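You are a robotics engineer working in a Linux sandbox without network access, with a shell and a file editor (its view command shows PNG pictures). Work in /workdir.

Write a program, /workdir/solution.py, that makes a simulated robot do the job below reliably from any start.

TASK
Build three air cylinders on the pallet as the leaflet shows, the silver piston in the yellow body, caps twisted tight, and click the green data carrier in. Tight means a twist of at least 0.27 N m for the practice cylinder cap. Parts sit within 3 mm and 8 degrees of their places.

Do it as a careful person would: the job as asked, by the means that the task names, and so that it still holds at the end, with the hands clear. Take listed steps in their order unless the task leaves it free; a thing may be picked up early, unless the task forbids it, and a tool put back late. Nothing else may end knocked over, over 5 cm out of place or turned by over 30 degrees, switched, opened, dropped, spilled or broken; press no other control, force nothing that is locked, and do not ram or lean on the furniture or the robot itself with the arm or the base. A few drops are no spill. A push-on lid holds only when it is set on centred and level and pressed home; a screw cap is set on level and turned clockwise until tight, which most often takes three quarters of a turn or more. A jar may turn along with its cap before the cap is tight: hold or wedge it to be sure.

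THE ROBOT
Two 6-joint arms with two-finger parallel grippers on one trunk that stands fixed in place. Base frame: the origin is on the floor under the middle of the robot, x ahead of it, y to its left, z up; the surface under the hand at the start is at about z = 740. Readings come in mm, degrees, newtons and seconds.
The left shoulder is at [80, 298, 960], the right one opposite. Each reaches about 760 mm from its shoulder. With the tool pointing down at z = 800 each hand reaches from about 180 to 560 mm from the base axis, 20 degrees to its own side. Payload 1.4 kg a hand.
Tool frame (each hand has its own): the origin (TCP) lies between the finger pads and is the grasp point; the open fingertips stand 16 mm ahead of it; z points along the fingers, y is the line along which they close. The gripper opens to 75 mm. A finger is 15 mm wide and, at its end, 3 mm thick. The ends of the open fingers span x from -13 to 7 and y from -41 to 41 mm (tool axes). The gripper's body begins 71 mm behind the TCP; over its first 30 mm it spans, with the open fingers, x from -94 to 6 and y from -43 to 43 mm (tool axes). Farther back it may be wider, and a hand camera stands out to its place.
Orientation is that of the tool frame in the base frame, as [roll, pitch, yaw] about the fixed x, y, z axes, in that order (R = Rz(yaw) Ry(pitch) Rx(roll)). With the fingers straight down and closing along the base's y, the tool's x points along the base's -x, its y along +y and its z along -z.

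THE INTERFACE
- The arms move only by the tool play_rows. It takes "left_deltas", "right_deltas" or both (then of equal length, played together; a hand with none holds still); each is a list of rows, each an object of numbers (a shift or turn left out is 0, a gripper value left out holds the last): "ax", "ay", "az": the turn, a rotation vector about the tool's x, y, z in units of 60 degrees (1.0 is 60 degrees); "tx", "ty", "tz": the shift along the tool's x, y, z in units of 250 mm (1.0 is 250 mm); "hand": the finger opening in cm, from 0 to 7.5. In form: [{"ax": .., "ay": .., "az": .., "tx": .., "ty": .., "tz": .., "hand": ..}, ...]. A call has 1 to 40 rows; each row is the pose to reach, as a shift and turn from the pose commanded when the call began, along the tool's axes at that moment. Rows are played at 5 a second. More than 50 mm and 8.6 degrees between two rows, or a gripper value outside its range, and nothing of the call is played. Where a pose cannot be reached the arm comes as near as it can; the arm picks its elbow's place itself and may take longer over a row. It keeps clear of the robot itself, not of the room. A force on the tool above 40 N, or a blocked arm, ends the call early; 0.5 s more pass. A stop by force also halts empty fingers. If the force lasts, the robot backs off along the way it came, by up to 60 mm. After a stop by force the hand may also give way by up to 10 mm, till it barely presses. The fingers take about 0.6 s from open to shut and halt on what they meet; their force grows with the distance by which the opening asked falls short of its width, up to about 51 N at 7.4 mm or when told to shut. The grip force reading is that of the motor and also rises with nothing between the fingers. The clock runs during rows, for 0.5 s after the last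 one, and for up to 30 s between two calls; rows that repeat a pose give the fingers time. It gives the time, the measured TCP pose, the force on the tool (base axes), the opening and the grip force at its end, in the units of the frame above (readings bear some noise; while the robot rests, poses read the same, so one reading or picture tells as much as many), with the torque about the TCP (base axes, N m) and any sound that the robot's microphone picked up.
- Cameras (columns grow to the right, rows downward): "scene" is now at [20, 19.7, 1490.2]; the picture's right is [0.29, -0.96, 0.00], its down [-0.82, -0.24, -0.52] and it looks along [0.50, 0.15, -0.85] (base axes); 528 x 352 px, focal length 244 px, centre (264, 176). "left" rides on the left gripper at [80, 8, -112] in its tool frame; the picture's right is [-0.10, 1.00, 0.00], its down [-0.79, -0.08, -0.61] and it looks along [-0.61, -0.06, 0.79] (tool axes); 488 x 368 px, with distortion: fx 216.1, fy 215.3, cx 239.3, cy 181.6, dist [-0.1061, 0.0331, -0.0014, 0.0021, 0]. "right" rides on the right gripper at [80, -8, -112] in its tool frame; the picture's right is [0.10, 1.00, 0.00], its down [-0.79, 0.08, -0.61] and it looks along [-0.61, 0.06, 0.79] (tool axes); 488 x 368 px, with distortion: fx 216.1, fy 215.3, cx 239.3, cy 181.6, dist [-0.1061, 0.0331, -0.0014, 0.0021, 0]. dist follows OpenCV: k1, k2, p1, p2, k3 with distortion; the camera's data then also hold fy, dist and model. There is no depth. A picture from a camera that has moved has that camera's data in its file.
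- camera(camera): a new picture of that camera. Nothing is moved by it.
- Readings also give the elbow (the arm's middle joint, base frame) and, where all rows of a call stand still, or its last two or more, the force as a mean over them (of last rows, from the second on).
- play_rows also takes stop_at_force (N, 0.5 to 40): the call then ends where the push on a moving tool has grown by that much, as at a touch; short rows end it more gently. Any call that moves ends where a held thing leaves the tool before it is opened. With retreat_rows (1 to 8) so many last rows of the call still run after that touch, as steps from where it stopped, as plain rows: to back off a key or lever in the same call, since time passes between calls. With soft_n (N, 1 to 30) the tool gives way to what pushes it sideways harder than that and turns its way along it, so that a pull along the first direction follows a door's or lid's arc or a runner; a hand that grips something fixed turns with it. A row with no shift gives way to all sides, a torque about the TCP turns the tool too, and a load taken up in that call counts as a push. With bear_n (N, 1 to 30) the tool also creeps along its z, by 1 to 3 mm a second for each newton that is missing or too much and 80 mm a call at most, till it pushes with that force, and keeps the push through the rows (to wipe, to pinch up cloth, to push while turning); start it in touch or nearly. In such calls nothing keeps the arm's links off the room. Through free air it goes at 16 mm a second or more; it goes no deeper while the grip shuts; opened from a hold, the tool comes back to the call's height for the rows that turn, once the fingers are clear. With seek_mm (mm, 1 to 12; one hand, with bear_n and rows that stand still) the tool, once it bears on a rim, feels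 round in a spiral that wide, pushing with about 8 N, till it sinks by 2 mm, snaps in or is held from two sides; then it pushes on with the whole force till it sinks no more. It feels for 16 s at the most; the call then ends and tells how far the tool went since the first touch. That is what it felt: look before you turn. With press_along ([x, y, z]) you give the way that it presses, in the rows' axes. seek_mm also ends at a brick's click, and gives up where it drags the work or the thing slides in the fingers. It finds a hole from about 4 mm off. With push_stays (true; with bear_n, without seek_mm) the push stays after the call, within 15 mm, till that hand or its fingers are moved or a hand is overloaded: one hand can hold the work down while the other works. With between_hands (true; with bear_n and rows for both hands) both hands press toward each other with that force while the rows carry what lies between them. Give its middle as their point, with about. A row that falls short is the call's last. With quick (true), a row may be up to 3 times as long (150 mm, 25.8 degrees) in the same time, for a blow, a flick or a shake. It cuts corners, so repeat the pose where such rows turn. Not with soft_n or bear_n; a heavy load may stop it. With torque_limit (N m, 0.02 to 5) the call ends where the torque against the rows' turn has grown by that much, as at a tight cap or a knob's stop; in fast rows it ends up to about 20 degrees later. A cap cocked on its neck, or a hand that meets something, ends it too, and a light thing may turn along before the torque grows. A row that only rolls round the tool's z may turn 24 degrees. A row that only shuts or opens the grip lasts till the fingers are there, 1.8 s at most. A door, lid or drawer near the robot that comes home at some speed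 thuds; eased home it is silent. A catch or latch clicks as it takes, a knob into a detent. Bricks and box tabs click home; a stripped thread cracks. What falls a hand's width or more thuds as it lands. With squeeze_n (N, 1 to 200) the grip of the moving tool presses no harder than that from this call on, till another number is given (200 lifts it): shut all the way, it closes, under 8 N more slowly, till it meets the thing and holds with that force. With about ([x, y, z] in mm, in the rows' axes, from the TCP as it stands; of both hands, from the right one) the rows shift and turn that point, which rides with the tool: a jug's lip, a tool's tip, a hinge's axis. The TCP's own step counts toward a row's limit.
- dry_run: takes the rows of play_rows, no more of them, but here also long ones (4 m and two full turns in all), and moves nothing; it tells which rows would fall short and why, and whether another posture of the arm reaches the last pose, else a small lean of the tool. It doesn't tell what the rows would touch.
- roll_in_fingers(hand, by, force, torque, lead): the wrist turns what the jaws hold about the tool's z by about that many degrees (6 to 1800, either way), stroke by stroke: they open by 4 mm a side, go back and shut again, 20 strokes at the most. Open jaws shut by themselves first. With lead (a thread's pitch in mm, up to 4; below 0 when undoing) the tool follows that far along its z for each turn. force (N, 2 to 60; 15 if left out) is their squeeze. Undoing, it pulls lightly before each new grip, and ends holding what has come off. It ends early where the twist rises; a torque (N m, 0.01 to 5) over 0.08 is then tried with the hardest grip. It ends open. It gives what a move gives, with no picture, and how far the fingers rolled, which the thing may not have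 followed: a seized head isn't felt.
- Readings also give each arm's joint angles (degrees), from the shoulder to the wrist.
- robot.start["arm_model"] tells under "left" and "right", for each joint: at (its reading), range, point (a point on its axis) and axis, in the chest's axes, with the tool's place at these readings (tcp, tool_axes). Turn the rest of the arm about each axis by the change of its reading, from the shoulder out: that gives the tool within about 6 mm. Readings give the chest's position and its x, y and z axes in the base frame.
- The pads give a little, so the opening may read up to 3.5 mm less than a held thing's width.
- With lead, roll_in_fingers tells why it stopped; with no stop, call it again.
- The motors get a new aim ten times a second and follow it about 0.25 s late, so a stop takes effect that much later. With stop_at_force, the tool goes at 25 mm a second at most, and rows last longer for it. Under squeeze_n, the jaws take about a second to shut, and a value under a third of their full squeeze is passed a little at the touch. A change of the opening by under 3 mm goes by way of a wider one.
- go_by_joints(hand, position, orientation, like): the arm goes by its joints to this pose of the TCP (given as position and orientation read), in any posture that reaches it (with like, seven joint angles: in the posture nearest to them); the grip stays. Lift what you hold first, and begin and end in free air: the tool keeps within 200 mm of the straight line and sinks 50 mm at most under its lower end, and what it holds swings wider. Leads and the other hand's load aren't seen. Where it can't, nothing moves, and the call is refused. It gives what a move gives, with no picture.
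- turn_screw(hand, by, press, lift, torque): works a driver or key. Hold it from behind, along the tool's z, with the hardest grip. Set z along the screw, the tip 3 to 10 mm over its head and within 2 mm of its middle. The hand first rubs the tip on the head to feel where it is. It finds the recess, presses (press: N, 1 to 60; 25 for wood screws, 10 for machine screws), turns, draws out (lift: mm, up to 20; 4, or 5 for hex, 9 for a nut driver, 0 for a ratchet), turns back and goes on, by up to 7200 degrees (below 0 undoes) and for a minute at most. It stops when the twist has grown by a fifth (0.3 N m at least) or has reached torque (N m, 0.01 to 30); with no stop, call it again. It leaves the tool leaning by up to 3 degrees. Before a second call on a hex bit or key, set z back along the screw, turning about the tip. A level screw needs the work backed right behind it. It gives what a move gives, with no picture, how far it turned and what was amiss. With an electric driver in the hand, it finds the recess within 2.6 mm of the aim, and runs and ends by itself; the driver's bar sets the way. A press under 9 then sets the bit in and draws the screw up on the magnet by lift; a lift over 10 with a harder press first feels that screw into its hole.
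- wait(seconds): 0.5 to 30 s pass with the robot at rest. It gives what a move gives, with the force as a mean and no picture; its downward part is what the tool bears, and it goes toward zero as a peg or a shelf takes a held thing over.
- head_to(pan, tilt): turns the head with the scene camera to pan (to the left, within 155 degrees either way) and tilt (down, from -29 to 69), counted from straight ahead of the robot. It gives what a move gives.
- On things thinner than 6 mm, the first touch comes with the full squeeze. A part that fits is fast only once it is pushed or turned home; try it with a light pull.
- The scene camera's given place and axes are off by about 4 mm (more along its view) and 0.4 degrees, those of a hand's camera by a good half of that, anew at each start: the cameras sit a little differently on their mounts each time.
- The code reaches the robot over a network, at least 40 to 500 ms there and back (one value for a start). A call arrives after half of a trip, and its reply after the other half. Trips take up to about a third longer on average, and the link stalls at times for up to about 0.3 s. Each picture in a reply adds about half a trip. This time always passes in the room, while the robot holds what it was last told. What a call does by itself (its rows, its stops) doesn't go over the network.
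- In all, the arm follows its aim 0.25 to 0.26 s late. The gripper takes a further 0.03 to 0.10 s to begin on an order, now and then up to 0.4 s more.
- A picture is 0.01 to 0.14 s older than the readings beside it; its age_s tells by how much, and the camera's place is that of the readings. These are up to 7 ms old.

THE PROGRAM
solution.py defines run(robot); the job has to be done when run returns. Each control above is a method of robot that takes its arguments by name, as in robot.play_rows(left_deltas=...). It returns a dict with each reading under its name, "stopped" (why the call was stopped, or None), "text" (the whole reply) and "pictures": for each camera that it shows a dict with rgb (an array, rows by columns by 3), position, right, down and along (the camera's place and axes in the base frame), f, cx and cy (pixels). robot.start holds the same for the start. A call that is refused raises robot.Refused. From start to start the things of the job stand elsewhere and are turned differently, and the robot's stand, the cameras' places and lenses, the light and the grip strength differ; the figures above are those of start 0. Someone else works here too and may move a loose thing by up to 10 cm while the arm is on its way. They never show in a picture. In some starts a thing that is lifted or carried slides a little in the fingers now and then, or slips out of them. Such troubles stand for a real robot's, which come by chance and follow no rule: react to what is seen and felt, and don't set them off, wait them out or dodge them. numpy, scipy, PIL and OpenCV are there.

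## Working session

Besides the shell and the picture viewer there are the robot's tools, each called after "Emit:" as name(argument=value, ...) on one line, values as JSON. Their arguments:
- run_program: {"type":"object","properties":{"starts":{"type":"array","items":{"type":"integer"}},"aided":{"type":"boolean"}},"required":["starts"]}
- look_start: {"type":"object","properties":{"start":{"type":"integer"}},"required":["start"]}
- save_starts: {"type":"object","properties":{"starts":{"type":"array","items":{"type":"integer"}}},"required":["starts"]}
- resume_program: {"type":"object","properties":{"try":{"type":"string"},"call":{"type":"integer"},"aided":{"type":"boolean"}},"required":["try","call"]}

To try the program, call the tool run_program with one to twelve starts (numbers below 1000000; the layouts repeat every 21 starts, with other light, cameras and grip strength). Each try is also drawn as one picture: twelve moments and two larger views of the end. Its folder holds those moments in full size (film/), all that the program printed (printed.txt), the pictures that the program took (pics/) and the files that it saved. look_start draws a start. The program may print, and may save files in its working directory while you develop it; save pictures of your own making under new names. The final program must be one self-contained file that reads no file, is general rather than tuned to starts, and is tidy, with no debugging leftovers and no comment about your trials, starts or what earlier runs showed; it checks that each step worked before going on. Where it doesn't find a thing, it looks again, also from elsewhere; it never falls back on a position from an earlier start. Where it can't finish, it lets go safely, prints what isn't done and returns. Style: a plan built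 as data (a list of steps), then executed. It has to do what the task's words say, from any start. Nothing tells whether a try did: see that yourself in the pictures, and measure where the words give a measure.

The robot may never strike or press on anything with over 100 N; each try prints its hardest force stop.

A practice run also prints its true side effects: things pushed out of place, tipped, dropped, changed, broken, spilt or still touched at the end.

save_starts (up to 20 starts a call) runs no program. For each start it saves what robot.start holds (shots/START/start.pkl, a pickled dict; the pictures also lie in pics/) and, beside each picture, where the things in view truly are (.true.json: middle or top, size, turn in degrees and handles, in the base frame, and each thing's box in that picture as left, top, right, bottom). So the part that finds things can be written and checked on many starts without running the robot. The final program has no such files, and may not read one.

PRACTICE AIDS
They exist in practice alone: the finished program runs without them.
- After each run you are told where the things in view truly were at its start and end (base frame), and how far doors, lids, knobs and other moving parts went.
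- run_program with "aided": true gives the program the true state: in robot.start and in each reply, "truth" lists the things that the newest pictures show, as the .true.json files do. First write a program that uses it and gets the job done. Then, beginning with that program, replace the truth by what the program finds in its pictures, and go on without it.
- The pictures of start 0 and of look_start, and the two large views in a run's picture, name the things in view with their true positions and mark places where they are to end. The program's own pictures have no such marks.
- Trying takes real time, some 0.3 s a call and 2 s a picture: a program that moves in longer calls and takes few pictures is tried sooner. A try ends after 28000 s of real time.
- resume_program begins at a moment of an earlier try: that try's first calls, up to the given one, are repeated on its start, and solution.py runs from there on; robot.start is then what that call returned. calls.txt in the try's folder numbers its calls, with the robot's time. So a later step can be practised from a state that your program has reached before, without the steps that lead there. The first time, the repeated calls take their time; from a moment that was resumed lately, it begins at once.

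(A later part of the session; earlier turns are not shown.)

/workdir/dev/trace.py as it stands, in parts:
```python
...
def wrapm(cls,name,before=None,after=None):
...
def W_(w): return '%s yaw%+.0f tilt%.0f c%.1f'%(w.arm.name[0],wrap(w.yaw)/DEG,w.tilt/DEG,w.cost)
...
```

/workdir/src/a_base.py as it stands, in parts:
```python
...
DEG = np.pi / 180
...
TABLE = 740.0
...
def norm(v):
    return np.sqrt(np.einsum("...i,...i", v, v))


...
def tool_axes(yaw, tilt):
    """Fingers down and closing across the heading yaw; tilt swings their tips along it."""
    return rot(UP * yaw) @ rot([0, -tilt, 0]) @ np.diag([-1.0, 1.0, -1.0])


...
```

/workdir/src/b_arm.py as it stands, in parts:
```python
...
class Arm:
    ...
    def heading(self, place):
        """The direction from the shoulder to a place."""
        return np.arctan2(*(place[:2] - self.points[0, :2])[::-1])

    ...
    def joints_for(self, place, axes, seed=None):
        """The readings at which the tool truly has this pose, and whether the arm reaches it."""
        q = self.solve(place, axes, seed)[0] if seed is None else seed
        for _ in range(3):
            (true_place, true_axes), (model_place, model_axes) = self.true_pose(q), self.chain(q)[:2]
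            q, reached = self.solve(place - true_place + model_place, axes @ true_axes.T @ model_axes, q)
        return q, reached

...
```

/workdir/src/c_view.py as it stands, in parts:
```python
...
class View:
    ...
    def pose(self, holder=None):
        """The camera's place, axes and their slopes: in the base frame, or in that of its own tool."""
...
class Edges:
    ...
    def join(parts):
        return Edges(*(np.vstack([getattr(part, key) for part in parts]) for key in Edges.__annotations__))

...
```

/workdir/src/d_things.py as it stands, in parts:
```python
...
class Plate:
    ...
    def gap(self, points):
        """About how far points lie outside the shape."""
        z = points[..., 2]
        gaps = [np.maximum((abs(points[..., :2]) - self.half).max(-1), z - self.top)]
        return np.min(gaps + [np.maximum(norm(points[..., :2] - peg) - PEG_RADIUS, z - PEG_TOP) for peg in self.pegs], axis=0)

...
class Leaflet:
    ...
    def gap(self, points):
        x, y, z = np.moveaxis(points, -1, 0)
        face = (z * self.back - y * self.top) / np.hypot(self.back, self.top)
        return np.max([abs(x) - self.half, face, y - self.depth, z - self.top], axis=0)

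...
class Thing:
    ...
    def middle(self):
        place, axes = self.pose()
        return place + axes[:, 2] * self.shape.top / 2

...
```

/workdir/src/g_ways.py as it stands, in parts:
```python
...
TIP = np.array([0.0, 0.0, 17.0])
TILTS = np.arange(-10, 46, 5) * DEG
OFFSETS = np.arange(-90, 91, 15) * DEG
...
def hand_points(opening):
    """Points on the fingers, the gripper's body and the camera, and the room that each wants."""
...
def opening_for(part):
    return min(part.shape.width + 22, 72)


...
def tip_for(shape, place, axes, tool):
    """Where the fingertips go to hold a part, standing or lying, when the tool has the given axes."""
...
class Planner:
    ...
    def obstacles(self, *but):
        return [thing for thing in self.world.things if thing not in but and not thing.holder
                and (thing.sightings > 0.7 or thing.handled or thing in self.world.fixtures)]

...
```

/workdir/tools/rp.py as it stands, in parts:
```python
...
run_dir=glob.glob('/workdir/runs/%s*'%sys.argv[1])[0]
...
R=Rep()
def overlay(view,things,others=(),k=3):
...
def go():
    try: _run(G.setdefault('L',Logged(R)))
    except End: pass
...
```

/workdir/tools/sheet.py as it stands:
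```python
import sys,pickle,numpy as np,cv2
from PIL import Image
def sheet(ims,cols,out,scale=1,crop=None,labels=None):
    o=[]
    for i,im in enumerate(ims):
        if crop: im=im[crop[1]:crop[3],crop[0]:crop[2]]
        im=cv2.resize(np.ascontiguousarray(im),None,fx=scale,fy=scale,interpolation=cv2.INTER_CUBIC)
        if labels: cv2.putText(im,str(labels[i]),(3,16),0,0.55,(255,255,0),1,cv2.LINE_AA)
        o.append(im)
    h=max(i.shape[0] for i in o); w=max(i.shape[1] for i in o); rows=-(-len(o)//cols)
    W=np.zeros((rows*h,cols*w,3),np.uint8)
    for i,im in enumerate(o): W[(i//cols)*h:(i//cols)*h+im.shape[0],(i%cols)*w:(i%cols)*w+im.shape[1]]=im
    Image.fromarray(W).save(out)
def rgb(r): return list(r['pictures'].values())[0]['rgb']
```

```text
  #137   held [ 3.   0.1 30.5] w 47.1 q0.83 n50 s1 [ 0.2  0.3 -0.4] true [376.0, 208.0] z[808.0, 838.0] tilt 0 yaw 142.0 est-true [-10.   -2.4   0.4]
  #137 lead_in l yaw-24 tilt9 c0.0
  #159   foot [-0.7  0.6  2.5]
  #163   seated [(0.94, 140, 0), (0.94, 142, 2)] true [504.0, 112.0] z[762.0, 792.0] tilt 0 yaw 136.0 est-true [-9.7 -2.4 -0. ]
#163 put_inside black piston red cpu 59
  #168 take black piston [362.6  76.4 753.5] l yaw-36 tilt10 c0.0 lean 0
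  #178   held [ 2.2 -0.  30.4] w 8.3 none true [372.0, 79.0] z[807.0, 835.0] tilt 1 yaw -142.0 est-true [-9.2 -3.1 -1. ]
  #178 lead_in l yaw-6 tilt9 c0.0
  #192   SLID black piston [5.6 0.  1.3] q0.70 n20 s5 [-0.5 -5.3 -2.3] true [505.0, 259.0] z[793.0, 821.0] tilt 1 yaw -112.0 est-true [-15.   -1.7  -2.3]
  #200   SLID black piston [ 4.1  0.1 -2. ] q0.71 n23 s2 [-0.3 -2.1 -4. ] true [509.0, 258.0] z[793.0, 821.0] tilt 2 yaw -112.0 est-true [-20.1  -0.2  -1.3]
  #203   SLID black piston [ 5.1  0.1 -0.8] q0.62 n30 s4 [-0.4 -3.6 -3.7] true [513.0, 258.0] z[793.0, 821.0] tilt 3 yaw -112.0 est-true [-22.6   0.   -1.3]
  #209   foot [ 0.2  0.4 23.8]
  #213   seated [(0.46, 25, 1), (0.57, 24, 3), (array([-0.1,  2.6,  9.3]), 3.24293730894898)] true [503.0, 259.0] z[766.0, 793.0] tilt 0 yaw -111.0 est-true [-10.6   0.8   9.8]
put_inside black piston red - the black piston rests on the rim
#215 put_inside black piston red cpu 66
put_inside black piston red - no hand can take the black piston
#217 put_inside black piston red cpu 66
put_inside black piston red - no hand can take the black piston
#219 put_inside black piston red cpu 66
put_inside black piston red - no hand can take the black piston
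calls 222 pictures 54 cpu 66

start 75: the program ran to its end; ended at 480 s after 334 calls; force stops 0; side effects: none; picture: runs/031_start75/film.png
truly, at the start (base frame, mm): practice pallet middle [558.0, 141.0, 754.0], turned -91.0 degrees; red practice cylinder body middle [428.0, 356.0, 755.0], turned -131.0 degrees; black practice piston middle [421.0, -69.0, 754.0], turned -168.0 degrees; practice spring middle [649.0, 45.0, 750.0], turned 123.0 degrees; yellow practice cylinder body middle [412.0, 222.0, 755.0], turned -169.0 degrees; silver practice piston middle [442.0, -181.0, 754.0], turned 15.0 degrees; practice spring middle [424.0, -122.0, 750.0], turned -166.0 degrees; white practice cylinder body middle [579.0, 540.0, 755.0], turned -7.0 degrees; practice spring middle [432.0, 119.0, 750.0], turned 159.0 degrees; practice cylinder cap middle [585.0, 456.0, 768.0], turned -91.0 degrees; practice cylinder cap middle [584.0, 380.0, 768.0], turned -91.0 degrees; practice cylinder cap middle [583.0, 304.0, 768.0], turned -91.0 degrees; data carrier middle [650.0, -141.0, 750.0], turned 34.0 degrees; cylinder shell board middle [542.0, 381.0, 753.0], turned -91.0 degrees
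truly, at the end (base frame, mm): practice pallet middle [558.0, 141.0, 754.0], turned -91.0 degrees; black practice piston middle [421.0, -69.0, 754.0], turned -168.0 degrees; practice spring middle [649.0, 45.0, 750.0], turned 123.0 degrees; practice spring middle [424.0, -122.0, 750.0], turned -166.0 degrees; white practice cylinder body middle [570.0, 67.0, 777.0], turned -41.0 degrees; data carrier middle [650.0, -141.0, 750.0], turned 34.0 degrees; piston and spring board middle [560.0, -105.0, 747.0], turned -90.0 degrees; air cylinder leaflet middle [805.0, 111.0, 873.0], turned -97.0 degrees
1.8  -1.5 753.5] l yaw-45 tilt20 c0.7 lean 0
  #245   held [ 4.9 -0.  29.2] w 8.5 none true [366.0, 2.0] z[808.0, 835.0] tilt 0 yaw 105.0 est-true [-2.3 -3.1  0. ]
  #245 lead_in l yaw-10 tilt19 c0.6
  #264   foot [-1.2 -0.1 18.1]
  #268   seated [(0.52, 21, 3), (0.59, 22, 6)] true [571.0, 214.0] z[766.0, 793.0] tilt 0 yaw 139.0 est-true [-2.7 -2.2  0.3]
#268 put_inside silver piston yellow cpu 65
  #273 take silver piston [ 440.1 -183.6  753.5] l yaw-52 tilt40 c4.4 lean 0
  #282   held [12.8  0.  27.8] w 8.3 none true [441.0, -180.0] z[803.0, 831.0] tilt 1 yaw 16.0 est-true [-1.4 -3.2 -0. ]
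  #282 lead_in l yaw-18 tilt40 c2.1
  #292   foot [-2.   1.2 16.1]
  #296   seated [(0.74, 29, 2), (0.48, 33, 2)] true [571.0, 141.0] z[766.0, 793.0] tilt 0 yaw 43.0 est-true [-2.  -2.4  0.2]
#296 put_inside black piston white cpu 69
  #300 NOT tracked black piston  none true [421.0, -69.0] z[740.0, 768.0] tilt 0 yaw -168.0 est-true [-1.7 -2.7 -0.5]
  #301 take black piston [419.3 -71.7 753.5] l yaw-46 tilt30 c2.1 lean 0
  #303 NOT tracked black piston  none true [421.0, -69.0] z[740.0, 768.0] tilt 0 yaw -168.0 est-true [-1.7 -2.7 -0.5]
put_inside black piston white - the black piston is not where it was
#307 put_inside black piston white cpu 74
  #309 NOT tracked black piston  none true [421.0, -69.0] z[740.0, 768.0] tilt 0 yaw -168.0 est-true [-2.  -2.7 -0.5]
  #310 take black piston [419.  -71.7 753.5] l yaw-46 tilt30 c2.1 lean 0
  #312 NOT tracked black piston  none true [421.0, -69.0] z[740.0, 768.0] tilt 0 yaw -168.0 est-true [-2.  -2.7 -0.5]
put_inside black piston white - the black piston is not where it was
#316 put_inside black piston white cpu 79
  #318 NOT tracked black piston  none true [421.0, -69.0] z[740.0, 768.0] tilt 0 yaw -168.0 est-true [-1.9 -2.7 -0.5]
  #319 take black piston [419.1 -71.7 753.5] l yaw-46 tilt30 c2.1 lean 0
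  #321 NOT tracked black piston  none true [421.0, -69.0] z[740.0, 768.0] tilt 0 yaw -168.0 est-true [-1.9 -2.7 -0.5]
put_inside black piston white - the black piston is not where it was
#325 put_inside black piston white cpu 84
  #327 NOT tracked black piston  none true [421.0, -69.0] z[740.0, 768.0] tilt 0 yaw -168.0 est-true [-2.  -2.5 -0.5]
  #328 take black piston [419.  -71.5 753.5] l yaw-46 tilt30 c2.1 lean 0
  #330 NOT tracked black piston  none true [421.0, -69.0] z[740.0, 768.0] tilt 0 yaw -168.0 est-true [-2.  -2.5 -0.5]
put_inside black piston white - the black piston is not where it was
calls 335 pictures 75 cpu 88

start 76: the program ran to its end; ended at 416 s after 321 calls; force stops 0; side effects: none; picture: runs/031_start76/film.png
truly, at the start (base frame, mm): practice pallet middle [500.0, 175.0, 754.0], turned -91.0 degrees; red practice cylinder body middle [369.0, 228.0, 755.0], turned -23.0 degrees; black practice piston middle [467.0, -210.0, 754.0], turned -47.0 degrees; practice spring middle [424.0, -177.0, 750.0], turned 178.0 degrees; yellow practice cylinder body middle [489.0, 611.0, 755.0], turned -70.0 degrees; silver practice piston middle [383.0, 41.0, 754.0], turned 137.0 degrees; practice spring middle [596.0, 180.0, 750.0], turned 46.0 degrees; white practice cylinder body middle [391.0, 420.0, 755.0], turned 134.0 degrees; black practice piston middle [383.0, 127.0, 754.0], turned 54.0 degrees; practice spring middle [383.0, -158.0, 750.0], turned 115.0 degrees; practice cylinder cap middle [578.0, 530.0, 768.0], turned -89.0 degrees; practice cylinder cap middle [579.0, 454.0, 768.0], turned -89.0 degrees; practice cylinder cap middle [580.0, 378.0, 768.0], turned -89.0 degrees; data carrier middle [613.0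, 97.0, 750.0], turned 146.0 degrees; cylinder shell board middle [537.0, 453.0, 753.0], turned -89.0 degrees; piston and spring board middle [537.0, -66.0, 747.0], turned -92.0 degrees
truly, at the end (base frame, mm): practice pallet middle [500.0, 175.0, 754.0], turned -91.0 degrees; red practice cylinder body middle [515.0, 249.0, 777.0], turned -17.0 degrees; black practice piston middle [467.0, -210.0, 754.0], turned -47.0 degrees; practice spring middle [424.0, -177.0, 750.0], turned 178.0 degrees; yellow practice cylinder body middle [513.0, 175.0, 777.0], turned -107.0 degrees; silver practice piston middle [383.0, 41.0, 754.0], turned 137.0 degrees; white practice cylinder body middle [513.0, 101.0, 777.0], turned 90.0 degrees; black practice piston middle [514.0, 248.0, 779.0], turned 97.0 degrees; practice cylinder cap middle [579.0, 454.0, 768.0], turned -89.0 degrees; practice cylinder cap middle [580.0, 378.0, 768.0], turned -89.0 degrees; data carrier middle [613.0, 97.0, 750.0], turned 146.0 degrees; cylinder shell board middle [537.0, 453.0, 753.0], turned -89.0 degrees; air cylinder leaflet middle [779.0, 111.0, 873.0], turned -87.0 degrees; piston and spring board middle [537.0, -66.0, 747.0], turned -92.0 degrees
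3)] true [513.0, 101.0] z[762.0, 792.0] tilt 0 yaw 90.0 est-true [-0.6  2.4 -0. ]
#168 put_inside black piston red cpu 49
  #173 take black piston [382.3 128.9 753.5] l yaw-28 tilt10 c0.0 lean 0
  #188   held [ 2.4 -0.  30.6] w 8.2 none true [381.0, 129.0] z[807.0, 835.0] tilt 0 yaw 54.0 est-true [ 0.   1.9 -0.4]
  #188 lead_in l yaw-6 tilt9 c0.0
  #194   SLID black piston [ 3.8 -0.   1.2] q0.71 n20 s2 [-0.4 -3.7 -1.5] true [514.0, 250.0] z[795.0, 823.0] tilt 1 yaw 76.0 est-true [-5.1  2.9 -2.2]
  #196   SLID black piston [ 5.1 -0.1  1.2] q0.65 n25 s4 [-0.6 -4.8 -2.3] true [519.0, 249.0] z[795.0, 822.0] tilt 0 yaw 76.0 est-true [-8.2  2.9 -3.7]
  #228   foot [-0.2 -0.1 18.6]
  #232   seated [(0.04, 24, 0), (0.65, 43, 8), (array([ 3. , -0.7, 29.7]), 5.424979299681467)] true [522.0, 248.0] z[788.0, 816.0] tilt 0 yaw 75.0 est-true [-7.3  3.3  7. ]
put_inside black piston red - the black piston rests on the rim
#234 put_inside black piston red cpu 56
  #237 take black piston [514.9 251.2 809.2] l yaw-6 tilt10 c0.0 lean 5
  #259   held [-1.6 -0.  29.3] w 8.1 q0.87 n90 s0 [-0.1  0.   0.2] true [521.0, 248.0] z[815.0, 843.0] tilt 1 yaw 76.0 est-true [-6.7  3.1  6.2]
  #259 lead_in l yaw-6 tilt3 c0.7
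  #263   SLID black piston [2.3 0.2 3.6] q0.63 n15 s3 [ 0.1 -4.2  2. ] true [517.0, 248.0] z[789.0, 819.0] tilt 5 yaw 76.0 est-true [-7.3  3.6  3.2]
  #266   SLID black piston [3.4 0.3 2.8] q0.67 n20 s4 [ 0.2 -4.6  0.7] true [521.0, 247.0] z[789.0, 818.0] tilt 4 yaw 75.0 est-true [-10.    4.1  -0.7]
  #277   SLID black piston [3.9 0.3 4.8] q0.68 n25 s6 [ 0.  -6.2  1.7] true [525.0, 247.0] z[794.0, 824.0] tilt 4 yaw 75.0 est-true [-11.8   4.3  -5.6]
  #285   foot [ 0.4  0.2 21.5]
  #289   seated [(0.28, 25, 4), (0.66, 27, 6), (array([-0.7,  0.3, 20.9]), 11.777660347428043)] true [514.0, 248.0] z[766.0, 793.0] tilt 0 yaw 97.0 est-true [-4.2  5.  20.9]
put_inside black piston red - the black piston rests on the rim
#291 put_inside black piston red cpu 61
  #294 take black piston [509.1 253.2 800.3] l yaw-6 tilt5 c0.8 lean 13
  #300 NOT tracked black piston  q0.37 n35 s0 [ 0.1 -0.  -0.3] true [514.0, 248.0] z[766.0, 793.0] tilt 0 yaw 97.0 est-true [-5.3  5.2 21.9]
put_inside black piston red - the fingers shut to 0 mm, which is not the part's width
#310 put_inside black piston red cpu 66
  #313 take black piston [508.4 253.2 801.3] l yaw-6 tilt5 c0.2 lean 14
put_inside black piston red - the fingers shut to 0 mm, which is not the part's width
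calls 322 pictures 69 cpu 70

start 77: the program ran to its end; ended at 514 s after 366 calls; force stops 0; side effects: none; picture: runs/031_start77/film.png
truly, at the start (base frame, mm): practice pallet middle [429.0, 49.0, 754.0], turned -2.0 degrees; red practice cylinder body middle [626.0, 495.0, 755.0], turned 67.0 degrees; black practice piston middle [447.0, 176.0, 754.0], turned -80.0 degrees; yellow practice cylinder body middle [559.0, 181.0, 755.0], turned -44.0 degrees; silver practice piston middle [388.0, -272.0, 754.0], turned 167.0 degrees; practice spring middle [458.0, -312.0, 750.0], turned 126.0 degrees; white practice cylinder body middle [380.0, 324.0, 755.0], turned -44.0 degrees; black practice piston middle [408.0, -184.0, 754.0], turned 140.0 degrees; practice spring middle [399.0, -79.0, 750.0], turned -49.0 degrees; practice cylinder cap middle [584.0, 431.0, 768.0], turned -95.0 degrees; practice cylinder cap middle [578.0, 356.0, 768.0], turned -95.0 degrees; practice cylinder cap middle [571.0, 280.0, 768.0], turned -95.0 degrees; data carrier middle [573.0, 50.0, 750.0], turned 73.0 degrees; piston and spring board middle [533.0, -163.0, 747.0], turned -96.0 degrees; cylinder shell board middle [536.0, 359.0, 753.0], turned -95.0 degrees
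truly, at the end (base frame, mm): practice pallet middle [429.0, 49.0, 754.0], turned -2.0 degrees; red practice cylinder body middle [355.0, 64.0, 777.0], turned -7.0 degrees; black practice piston middle [502.0, 60.0, 779.0], turned -60.0 degrees; practice spring middle [430.0, 64.0, 793.0], turned -34.0 degrees; yellow practice cylinder body middle [429.0, 62.0, 777.0], turned -64.0 degrees; silver practice piston middle [428.0, 62.0, 779.0], turned -160.0 degrees; practice spring middle [458.0, -312.0, 750.0], turned 126.0 degrees; white practice cylinder body middle [503.0, 60.0, 777.0], turned -77.0 degrees; black practice piston middle [354.0, 64.0, 779.0], turned 173.0 degrees; practice spring middle [354.0, 62.0, 781.0], turned -31.0 degrees; practice cylinder cap middle [584.0, 431.0, 768.0], turned -95.0 degrees; practice cylinder cap middle [571.0, 280.0, 768.0], turned -95.0 degrees; data carrier middle [573.0, 50.0, 750.0], turned 73.0 degrees; piston and spring board middle [533.0, -163.0, 747.0], turned -96.0 degrees; air cylinder leaflet middle [756.0, 70.0, 873.0], turned -85.0 degrees; cylinder shell board middle [536.0, 359.0, 753.0], turned -95.0 degrees
foot [-1.3 -1.5 17.9]
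  #216 NOT tracked black piston  q0.39 n22 s4 [-0.2 -1.1 -0.8] true [354.0, 64.0] z[766.0, 793.0] tilt 0 yaw 173.0 est-true [-2.7 -3.6  0.4]
  #216   seated [(0.42, 22, 3), (0.52, 24, 3)] true [354.0, 64.0] z[766.0, 793.0] tilt 0 yaw 173.0 est-true [-2.7 -3.6  0.4]
#216 put_inside silver piston yellow cpu 78
  #221 take silver piston [ 384.1 -275.6  753.5] r yaw+4 tilt15 c0.5 lean 0
  #234   held [ 3.2  0.  30.5] w 8.2 q0.80 n127 s0 [-0.1 -0.   0.1] true [387.0, -272.0] z[807.0, 835.0] tilt 1 yaw 168.0 est-true [-2.4 -3.6 -1.2]
  #234 lead_in r yaw+44 tilt14 c0.6
  #249   foot [-1.4  0.2 21.7]
  #253   seated [(0.73, 36, 1), (0.77, 37, 5)] true [428.0, 62.0] z[766.0, 793.0] tilt 0 yaw -160.0 est-true [-3.4 -4.5  0.5]
#253 put_inside black piston white cpu 83
  #258 take black piston [393.9 182.8 753.5] l yaw-19 tilt15 c1.3 lean 0
  #268   held [ 3.2 -0.  31.1] w 8.4 q0.84 n115 s0 [0.  0.2 0. ] true [396.0, 188.0] z[806.0, 834.0] tilt 1 yaw -81.0 est-true [-3.4 -4.6 -0.7]
  #268 lead_in l yaw+1 tilt14 c1.5
  #287   foot [-0.6  0.2 22. ]
  #291   seated [(0.68, 22, 2), (0.72, 24, 6)] true [502.0, 60.0] z[766.0, 793.0] tilt 0 yaw -60.0 est-true [-2.9 -5.1  0.5]
#291 put_inside spring red cpu 93
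  #296 take spring [395.  -83.5 750. ] r yaw+33 tilt10 c0.1 lean 0
  #307   held [ 2.6  0.1 29.2] w 18.8 q0.88 n219 s1 [-0.2 -0.1 -0.3] true [397.0, -81.0] z[803.0, 824.0] tilt 1 yaw -49.0 est-true [-4.1 -3.8 -0.7]
  #307 lead_in r yaw+51 tilt9 c0.0
  #322   foot [-1.6 -1.9 17.1]
  #326   seated [(0.64, 18, 3), (0.71, 19, 4)] true [354.0, 62.0] z[770.0, 791.0] tilt 0 yaw -31.0 est-true [-1.9 -1.7 -1.2]
#326 put_inside spring yellow cpu 100
  #331 take spring [ 529.5 -309.4  750. ] r yaw-1 tilt15 c0.7 lean 0
  #341   held [ 3.8  0.1 27.9] w 18.8 q0.95 n186 s0 [-0.3  0.1  0.1] true [533.0, -305.0] z[804.0, 824.0] tilt 0 yaw -81.0 est-true [-3.6 -5.  -0.1]
  #341 lead_in r yaw+44 tilt15 c0.4
  #350   foot [-1.1 -0.7 18.5]
  #354   seated [(0.6, 16, 1), (0.67, 24, 1), (array([-1. ,  0.1, 13.6]), 2.4145135406499634)] true [430.0, 64.0] z[779.0, 807.0] tilt 26 yaw -34.0 est-true [-5.8 -6.4  0.6]
put_inside spring yellow - the spring rests on the rim
#356 put_inside spring yellow cpu 104
put_inside spring yellow - no hand can take the spring
#362 put_inside spring yellow cpu 105
put_inside spring yellow - no hand can take the spring
#364 put_inside spring yellow cpu 105
put_inside spring yellow - no hand can take the spring
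calls 367 pictures 92 cpu 105

start 78: the program ran to its end; ended at 1199 s after 598 calls; force stops 0; side effects: none; picture: runs/031_start78/film.png
truly, at the start (base frame, mm): practice pallet middle [552.0, 77.0, 754.0], turned 92.0 degrees; red practice cylinder body middle [534.0, 484.0, 755.0], turned -176.0 degrees; black practice piston middle [383.0, -279.0, 754.0], turned 126.0 degrees; practice spring middle [384.0, -167.0, 750.0], turned -91.0 degrees; yellow practice cylinder body middle [375.0, 213.0, 755.0], turned -24.0 degrees; silver practice piston middle [396.0, -35.0, 754.0], turned -11.0 degrees; practice spring middle [443.0, 124.0, 750.0], turned -107.0 degrees; white practice cylinder body middle [656.0, 353.0, 755.0], turned -133.0 degrees; black practice piston middle [604.0, -79.0, 754.0], turned 134.0 degrees; practice spring middle [407.0, -93.0, 750.0], turned 107.0 degrees; practice cylinder cap middle [566.0, 406.0, 768.0], turned -89.0 degrees; practice cylinder cap middle [567.0, 330.0, 768.0], turned -89.0 degrees; practice cylinder cap middle [569.0, 254.0, 768.0], turned -89.0 degrees; data carrier middle [443.0, 39.0, 750.0], turned -81.0 degrees; piston and spring board middle [510.0, -155.0, 747.0], turned -90.0 degrees; cylinder shell board middle [525.0, 330.0, 753.0], turned -89.0 degrees
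truly, at the end (base frame, mm): practice pallet middle [552.0, 77.0, 754.0], turned 92.0 degrees; red practice cylinder body middle [541.0, 3.0, 777.0], turned 101.0 degrees; black practice piston middle [540.0, 4.0, 779.0], turned 154.0 degrees; practice spring middle [542.0, 5.0, 781.0], turned 7.0 degrees; yellow practice cylinder body middle [537.0, 77.0, 777.0], turned -35.0 degrees; silver practice piston middle [536.0, 77.0, 779.0], turned 11.0 degrees; practice spring middle [537.0, 77.0, 781.0], turned 165.0 degrees; white practice cylinder body middle [534.0, 151.0, 777.0], turned -156.0 degrees; black practice piston middle [534.0, 150.0, 779.0], turned 140.0 degrees; practice spring middle [536.0, 149.0, 781.0], turned 108.0 degrees; practice cylinder cap middle [566.0, 406.0, 768.0], turned -89.0 degrees; practice cylinder cap middle [567.0, 330.0, 768.0], turned -89.0 degrees; practice cylinder cap middle [569.0, 254.0, 768.0], turned -89.0 degrees; data carrier middle [443.0, 39.0, 750.0], turned -81.0 degrees; cylinder shell board middle [525.0, 330.0, 753.0], turned -89.0 degrees; air cylinder leaflet middle [755.0, 48.0, 873.0], turned -85.0 degrees
pu 80
put_inside black piston white - no black piston could be taken
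#385 put_inside black piston white cpu 169
  #403 take black piston [597.6 -80.4 753.5] r yaw+37 tilt45 c10.6 lean 0
  #416   held [11.   0.  24.6] w 8.3 q0.66 n82 s1 [ 0.4  0.4 -0.4] true [603.0, -81.0] z[803.0, 831.0] tilt 0 yaw 134.0 est-true [-4.9  0.2 -1.5]
  #416 lead_in r yaw+44 tilt44 c3.6
  #447   foot [ 1.1  0.9 23.6]
  #451   seated [(0.79, 14, 0), (0.8, 15, 6)] true [534.0, 150.0] z[766.0, 793.0] tilt 0 yaw 140.0 est-true [-6.9 -1.1  0.4]
#451 put_inside spring red cpu 198
  #456 take spring [ 376.6 -167.8  750. ] r yaw+0 tilt35 c5.3 lean 90
  #473   held [8.3 0.  5.9] w 18.7 q0.80 n210 s1 [0.2 0.3 0.4] true [386.0, -166.0] z[806.0, 834.0] tilt 90 yaw -89.0 est-true [-6.3 -1.1 -0.1]
  #483 set aside spring [ 315.7 -144.6  750. ]
  #488 take spring [ 322.  -141.4  750. ] r yaw+31 tilt30 c3.8 lean 0
  #500   held [ 6.8 -0.  26.5] w 19.0 q0.80 n172 s2 [-0.9  0.7  0.2] true [329.0, -141.0] z[807.0, 827.0] tilt 0 yaw -24.0 est-true [-6.8 -0.5 -1.2]
  #500 lead_in r yaw+62 tilt29 c1.7
  #521   foot [-1.1 -0.5 19.4]
  #525   seated [(0.74, 17, 0), (0.67, 18, 5)] true [542.0, 5.0] z[770.0, 791.0] tilt 0 yaw 7.0 est-true [-8.8 -3.4 -1. ]
#525 put_inside spring yellow cpu 211
  #537 take spring [436.  122.5 750. ] l yaw+65 tilt20 c3.4 lean 0
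  #546   held [ 6.  -0.1 26.4] w 18.7 q0.81 n28 s0 [ 0.1 -0.  -0.1] true [441.0, 125.0] z[804.0, 825.0] tilt 0 yaw -106.0 est-true [-7.  -1.6 -0. ]
  #546 lead_in l yaw-25 tilt20 c0.3
  #556   foot [-1.4  0.2 17.9]
  #560   seated [(0.7, 15, 1), (0.67, 17, 8)] true [537.0, 77.0] z[770.0, 791.0] tilt 0 yaw 165.0 est-true [-7.3 -1.  -1. ]
#560 put_inside spring white cpu 222
  #565 take spring [400.1 -94.7 750. ] l yaw-19 tilt20 c2.2 lean 0
  #574   held [ 4.8 -0.1 27.9] w 18.7 none true [404.0, -89.0] z[801.0, 822.0] tilt 1 yaw 107.0 est-true [-7.4 -1.2  0.4]
  #574 lead_in l yaw-18 tilt20 c0.3
  #586   foot [-2.6  0.3 14.8]
  #590   seated [(0.55, 18, 3), (0.63, 21, 7), (array([-2.9, -0.7,  4.6]), 6.774418426350153)] true [536.0, 149.0] z[770.0, 791.0] tilt 0 yaw 108.0 est-true [-12.7  -1.2   3.5]
put_inside spring white - the spring rests on the rim
#592 put_inside spring white cpu 228
put_inside spring white - no hand can take the spring
#594 put_inside spring white cpu 228
put_inside spring white - no hand can take the spring
#596 put_inside spring white cpu 228
put_inside spring white - no hand can take the spring
calls 599 pictures 136 cpu 228

start 79: the program ran to its end; ended at 197 s after 100 calls; force stops 0; side effects: none; picture: runs/031_start79/film.png
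truly, at the start (base frame, mm): practice pallet middle [437.0, 35.0, 754.0], turned 5.0 degrees; red practice cylinder body middle [445.0, 484.0, 755.0], turned 110.0 degrees; black practice piston middle [621.0, -168.0, 754.0], turned -173.0 degrees; practice spring middle [589.0, -17.0, 750.0], turned 121.0 degrees; yellow practice cylinder body middle [640.0, 371.0, 755.0], turned 117.0 degrees; silver practice piston middle [439.0, -301.0, 754.0], turned -125.0 degrees; practice spring middle [389.0, -81.0, 750.0], turned 133.0 degrees; white practice cylinder body middle [379.0, 211.0, 755.0], turned -15.0 degrees; black practice piston middle [495.0, 158.0, 754.0], turned 57.0 degrees; practice cylinder cap middle [552.0, 411.0, 768.0], turned -90.0 degrees; practice cylinder cap middle [552.0, 335.0, 768.0], turned -90.0 degrees; practice cylinder cap middle [552.0, 259.0, 768.0], turned -90.0 degrees; piston and spring board middle [510.0, -155.0, 747.0], turned -90.0 degrees; cylinder shell board middle [510.0, 335.0, 753.0], turned -90.0 degrees
truly, at the end (base frame, mm): practice pallet middle [437.0, 35.0, 754.0], turned 5.0 degrees; red practice cylinder body middle [361.0, 43.0, 777.0], turned 14.0 degrees; black practice piston middle [621.0, -168.0, 754.0], turned -173.0 degrees; yellow practice cylinder body middle [699.0, 347.0, 755.0], turned 117.0 degrees; silver practice piston middle [439.0, -301.0, 754.0], turned -125.0 degrees; white practice cylinder body middle [379.0, 211.0, 755.0], turned -15.0 degrees; practice spring middle [588.0, -293.0, 750.0], turned 158.0 degrees; practice cylinder cap middle [552.0, 411.0, 768.0], turned -90.0 degrees; practice cylinder cap middle [552.0, 335.0, 768.0], turned -90.0 degrees; practice cylinder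 cap middle [552.0, 259.0, 768.0], turned -90.0 degrees; cylinder shell board middle [510.0, 335.0, 753.0], turned -90.0 degrees; air cylinder leaflet middle [745.0, 92.0, 873.0], turned -97.0 degrees
#0 look_around cpu 1
  #4 find_fixture pallet True [435.6  39.6 740. ]
  #4 find_fixture piston board True [ 508.3 -150.4  740. ]
  #7 find_fixture shell board True [511.7 330.7 740. ]
  #53 survey [('cap', (556, 409), 8.2), ('cap', (555, 258), 7.0), ('cap', (556, 334), 7.0), ('black piston', (495, 154), 6.1), ('red body', (450, 482), 5.4), ('black piston', (619, -171), 4.9), ('carrier', (571, 139), 4.6), ('white body', (380, 209), 4.3), ('yellow body', (643, 368), 4.0), ('silver piston', (437, -302), 3.4), ('spring', (389, -83), 3.3), ('spring', (586, -295), 3.1), ('spring', (588, -22), 2.3), ('spring', (600, -21), 0.4, 'LYING'), ('silver piston', (546, 335), 0.2)]
#53 set_body red cpu 34
  #58 take red body [448.4 481.2 755. ] l yaw+55 tilt5 c0.8 lean 0
  #68   held [ 1.9 -0.1 30.2] w 47.1 q0.86 n83 s1 [-0.5  0.3 -0.2] true [446.0, 484.0] z[806.0, 836.0] tilt 1 yaw 110.0 est-true [ 3.5 -2.5 -0.4]
  #68 lead_in l yaw-41 tilt5 c0.0
  #84   foot [-0.8  0.5  1.5]
  #88   seated [(0.87, 140, 0), (0.88, 140, 3)] true [361.0, 43.0] z[762.0, 792.0] tilt 0 yaw 14.0 est-true [ 1.2 -2.  -0. ]
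#88 set_body yellow cpu 39
set_body yellow - no hand can take the yellow body
#94 set_body yellow cpu 42
set_body yellow - no hand can take the yellow body
#96 set_body yellow cpu 42
set_body yellow - no hand can take the yellow body
#98 set_body yellow cpu 42
set_body yellow - no hand can take the yellow body
calls 101 pictures 27 cpu 42
```

```bash
cd /workdir; grep -l seek dev/*.py; grep -h SLID runs/0[23]*/printed.txt | grep -v "piston\|spring" | cut -c1-150 | head -20; echo; grep -v "held\|lead_in\|seated\|foot" runs/031_start78/printed.txt | cut -c1-260 | head -40
```

```text
  #176   SLID red cylinder [1.  0.2 2.8] q0.93 n79 s1 [ 0.1 -2.5  1.6] true [516.0, 119.0] z[802.0, 832.0] tilt 0 yaw 4.0 est-true [-7.2  0.8  0.8]

#0 look_around cpu 1
  #4 find_fixture pallet True [545.5  75.4 740. ]
  #4 find_fixture piston board True [ 506.8 -155.8  740. ]
  #7 find_fixture shell board True [518.2 322.  740. ]
  #53 survey [('carrier', (436, 38), 8.7), ('cap', (560, 407), 7.5), ('yellow body', (368, 212), 7.4), ('cap', (562, 328), 7.3), ('cap', (564, 252), 6.9), ('red body', (528, 484), 6.6), ('black piston', (597, -80), 6.0), ('black piston', (376, -279), 5.7), ('s
#53 set_body red cpu 37
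  #58 take red body [525.5 483.2 755. ] l yaw+51 tilt25 c2.7 lean 0
#99 set_body yellow cpu 43
  #105 take yellow body [367.2 212.1 755. ] l yaw-16 tilt20 c0.6 lean 0
#177 set_body white cpu 50
  #183 take white body [647.2 350.4 755. ] l yaw+5 tilt35 c3.1 lean 0
#221 put_inside black piston red cpu 56
  #231 take black piston [ 376.7 -280.4  753.5] r yaw+4 tilt25 c1.7 lean 0
#266 put_inside silver piston yellow cpu 71
  #272 take silver piston [389.5 -37.  753.5] l yaw-46 tilt20 c0.6 lean 0
#299 put_inside black piston white cpu 80
put_inside black piston white - no black piston could be taken
#385 put_inside black piston white cpu 169
  #403 take black piston [597.6 -80.4 753.5] r yaw+37 tilt45 c10.6 lean 0
#451 put_inside spring red cpu 198
  #456 take spring [ 376.6 -167.8  750. ] r yaw+0 tilt35 c5.3 lean 90
  #483 set aside spring [ 315.7 -144.6  750. ]
  #488 take spring [ 322.  -141.4  750. ] r yaw+31 tilt30 c3.8 lean 0
#525 put_inside spring yellow cpu 211
  #537 take spring [436.  122.5 750. ] l yaw+65 tilt20 c3.4 lean 0
#560 put_inside spring white cpu 222
  #565 take spring [400.1 -94.7 750. ] l yaw-19 tilt20 c2.2 lean 0
put_inside spring white - the spring rests on the rim
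#592 put_inside spring white cpu 228
put_inside spring white - no hand can take the spring
#594 put_inside spring white cpu 228
put_inside spring white - no hand can take the spring
#596 put_inside spring white cpu 228
put_inside spring white - no hand can take the spring
calls 599 pictures 136 cpu 228
```

```bash
cd /workdir; cat > tmp/h2.py <<'E'
S={}
def tw(h,p,s):
    S.update(pl=h,p=p,s=s)
wrapm(Planner,'toward',before=tw)
R.stop=int(os.environ.get('STOP',R.stop))
import io,contextlib
with contextlib.redirect_stdout(io.StringIO()): go()
pl,p=S['pl'],S['p']
print(p.name,p.pose()[0],p.pose()[1][:,2],p.sightings)
for t in pl.obstacles(p):
    if t.name=='leaflet' or norm(t.pose()[0]-p.pose()[0])<200: print(' ',t.name,t.pose()[0],t.pose()[1][:,0]*100,round(t.sightings,1),'gap',t.gap(p.middle()))
place,axes=p.pose()
for arm in pl.world.arms:
  if norm((place-arm.points[0])[:2])>750: continue
  for tilt in TILTS[::2].tolist()+[55*DEG]:
    yaws=arm.heading(place)+OFFSETS
    points,wanted=hand_points(opening_for(p))
    frames=np.array([tool_axes(y,tilt) for y in yaws]); origins=np.array([tip_for(p.shape,place,axes,a)-a@TIP for a in frames])
    pts=points@frames.transpose(0,2,1)+origins[:,None]
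    room=(np.min([pts[...,2]-TABLE]+[t.gap(pts) for t in pl.obstacles(p)],axis=0)-wanted).min(1)
    out=[]
    for k in range(len(yaws)):
        q,r=arm.joints_for(origins[k],frames[k]); out.append('%4.0f/%s'%(room[k],'%3.0f'%(q[2]/DEG) if r else '  -'))
    print(arm.name[0],'%3.0f'%(tilt/DEG),' '.join(out))
E
export OPENBLAS_NUM_THREADS=1; (python tools/rp.py 031_start69 tmp/h2.py > tmp/o69.txt 2>&1 &  python tools/rp.py 031_start79 tmp/h2.py > tmp/o79.txt 2>&1; wait); cat tmp/o69.txt tmp/o79.txt
```

```text
silver piston [451.5 348.5 751.1] [ 0.8  0.5 -0.3] 1.7412998368766128
  leaflet [719.5  80.  740. ] [-10.2 -99.5   0. ] 0.0 gap 256.307508905548
  shell board [556.5 335.2 740. ] [   0.3 -100.     0. ] 0.0 gap 13.503720980853075
  cap [598.5 335.2 762. ] [100.   0.   0.] 6.9 gap 113.13520152167021
  cap [597.8 411.2 762. ] [100.   0.   0.] 13.4 gap 122.19474472141962
  cap [598.6 259.2 762. ] [100.   0.   0.] 10.4 gap 142.19004156764035
l -10   -6/ 93   -7/ 85   -6/ 77   -3/ 70   -2/ 64   -2/ 60   -2/ 59   -2/ 60   -3/ 64   -5/ 70   -7/ 77   -6/ 84   -7/ 92
l   0   -6/ 94   -7/ 91   -6/ 87   -4/ 84   -1/ 81   -1/ 80   -1/ 79   -1/ 79   -3/ 81   -6/ 84   -7/ 87   -7/ 90   -6/ 94
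l  10   -7/ 95   -7/ 95   -6/ 95   -4/ 95   -1/ 95    3/ 95    3/ 95   -0/ 95   -4/ 95   -6/ 95   -7/ 95   -7/ 95   -6/ 95
l  20   -6/ 94   -6/ 98   -6/102   -4/105   -1/107    3/109    4/109   -0/109   -4/108   -6/105   -6/102   -6/ 99   -6/ 94
l  30   -6/ 92   -5/100   -5/108   -3/114   -0/118    4/121    4/122    0/121   -3/119   -5/114   -5/108   -6/101   -6/ 92
l  40   -6/ 88   -5/101   -3/112   -3/121    1/128    4/132    4/133    1/132   -2/128   -3/122   -5/113   -6/101   -6/ 89
l  55  -13/  -  -13/ 98  -13/116  -13/130  -13/139  -13/145  -13/147  -13/145  -13/140  -13/131  -13/117  -13/ 99  -13/ 79
yellow body [701.1 342.4 740. ] [0. 0. 1.] 2.080670807908706
  leaflet [656.2 101.5 740. ] [-15.  -98.9   0. ] 0.0 gap 34.86713278691869
  shell board [512.5 331.8 740. ] [  -0.7 -100.     0. ] 0.0 gap 108.42013707799236
  cap [554.5 331.7 762. ] [100.   0.   0.] 14.2 gap 122.98264607625907
  cap [554.8 408.5 762. ] [100.   0.   0.] 16.6 gap 136.56259745348498
  cap [555.3 258.  762. ] [100.   0.   0.] 7.0 gap 144.4364452052276
l -10  -37/  -  -46/  -  -41/  -  -43/  -  -48/  -  -27/  -   -9/  -   -3/  -   -3/  -    6/  -   13/  -   13/  -    4/  -
l   0  -26/  -  -34/  -  -31/  -  -32/  -  -36/  -  -22/  -   -8/  -   -3/  -   -3/  -   -1/  -    3/  -   14/  -   -7/  -
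l  10  -17/  -  -20/  -  -19/  -  -14/  -  -20/  -  -22/  -  -10/  -   -3/  -   -3/  -   -4/  -   -6/  -    0/  -  -18/  -
l  20   -8/  -   -5/  -   -2/  -   -1/  -   -3/  -   -7/  -   -7/  -   -3/  -   -3/  -   -7/  -   -7/  -  -12/  -  -31/  -
l  30   -0/  -    7/  -   11/  -   11/  -    4/  -   -3/  -   -2/  -   -3/  -   -5/  -   -9/  -  -14/  -  -18/  -  -44/  -
l  40   10/  -   10/  -   10/  -   -0/  -   -0/ 14   -3/ 40   -2/ 44   -3/ 40   -6/ 16   -9/  -  -15/  -  -24/  -  -59/  -
l  55   -7/  -   -7/  -   -7/  -  -21/ 42  -21/ 63  -21/ 72  -21/ 74  -21/ 72  -21/ 63  -21/ 43  -19/  -  -41/  -  -79/  -
```

```bash
cd /workdir; cat > tmp/h3.py <<'E'
S={};ims=[];lab=[]
lo,hi=int(os.environ['LO']),int(os.environ['HI'])
def lk(v,w,a): S.update(v=v,w=w)
def ob(r,w,v):
    if lo<=R.i<=hi:
        print('##',R.i,v.arm and v.arm.name,'seen',[(p.name,p.middle().round(),round(p.sightings,1)) for p in r],file=sys.stderr)
        ims.append(overlay(v,w.things,w.things,2)); lab.append(str(R.i))
wrapm(World,'look',after=lk); wrapm(World,'observe',after=ob)
def tw(r,pl,p,s):
    if lo<=R.i<=hi: print('##',R.i,'toward',p.name,p.middle(),W_(r),file=sys.stderr)
wrapm(Planner,'toward',after=tw)
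R.stop=hi
import io,contextlib
with contextlib.redirect_stdout(io.StringIO()): go()
sheet(ims[:int(os.environ.get('N',4))],2,'a%s.png'%run_dir[-2:],scale=1,labels=lab)
E
export OPENBLAS_NUM_THREADS=1; (LO=2 HI=14 python tools/rp.py 031_start72 tmp/h3.py > tmp/o72.txt 2>&1 &  LO=299 HI=325 N=2 python tools/rp.py 031_start78 tmp/h3.py > tmp/o78.txt 2>&1; wait); cut -c1-330 tmp/o72.txt tmp/o78.txt; cat tools/sheet.py
```

```text
## 4 None seen []
## 7 left seen [('red body', array([607., 354., 755.]), 0.2), ('yellow body', array([380., 233., 755.]), 0.5), ('cap', array([550., 339., 756.]), 0.3), ('cap', array([552., 264., 756.]), 0.3), ('cap', array([543., 413., 756.]), 0.4)]
## 10 left seen [('yellow body', array([377., 239., 755.]), 1.7), ('cap', array([543., 423., 768.]), 0.9), ('cap', array([546., 349., 768.]), 0.7)]
## 13 left seen [('yellow body', array([373., 228., 755.]), 3.7), ('carrier', array([382., -76., 750.]), 0.3), ('cap', array([553., 404., 768.]), 1.8), ('cap', array([554., 328., 768.]), 1.2), ('spring', array([371., -38., 750.]), 0.5)]
## 303 left seen [('cap', array([560., 329., 768.]), 15.6), ('cap', array([559., 405., 768.]), 18.2)]
## 306 left seen [('cap', array([561., 329., 768.]), 16.8), ('cap', array([559., 405., 768.]), 19.5), ('spring', array([436., 124., 750.]), 3.3)]
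## 309 left seen [('carrier', array([436.,  38., 750.]), 15.2), ('cap', array([559., 405., 768.]), 20.6), ('cap', array([562., 253., 768.]), 9.5)]
## 312 left seen [('carrier', array([436.,  38., 750.]), 16.3), ('cap', array([561., 253., 768.]), 10.5)]
## 315 left seen [('carrier', array([436.,  38., 750.]), 18.9), ('black piston', array([597., -81., 754.]), 1.4), ('spring', array([ 378., -168.,  750.]), 10.4), ('spring', array([400., -91., 750.]), 3.6)]
## 315 toward black piston [597.  -80.8 753.5] r yaw+22 tilt40 c9.9
## 319 right seen []
## 323 right seen [('black piston', array([597., -81., 754.]), 1.8)]
## 323 toward black piston [597.  -80.8 753.5] r yaw+22 tilt40 c9.9
import sys,pickle,numpy as np,cv2
from PIL import Image
def sheet(ims,cols,out,scale=1,crop=None,labels=None):
    o=[]
    for i,im in enumerate(ims):
        if crop: im=im[crop[1]:crop[3],crop[0]:crop[2]]
        im=cv2.resize(np.ascontiguousarray(im),None,fx=scale,fy=scale,interpolation=cv2.INTER_CUBIC)
        if labels: cv2.putText(im,str(labels[i]),(3,16),0,0.55,(255,255,0),1,cv2.LINE_AA)
        o.append(im)
    h=max(i.shape[0] for i in o); w=max(i.shape[1] for i in o); rows=-(-len(o)//cols)
    W=np.zeros((rows*h,cols*w,3),np.uint8)
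    for i,im in enumerate(o): W[(i//cols)*h:(i//cols)*h+im.shape[0],(i%cols)*w:(i%cols)*w+im.shape[1]]=im
    Image.fromarray(W).save(out)
def rgb(r): return list(r['pictures'].values())[0]['rgb']
```

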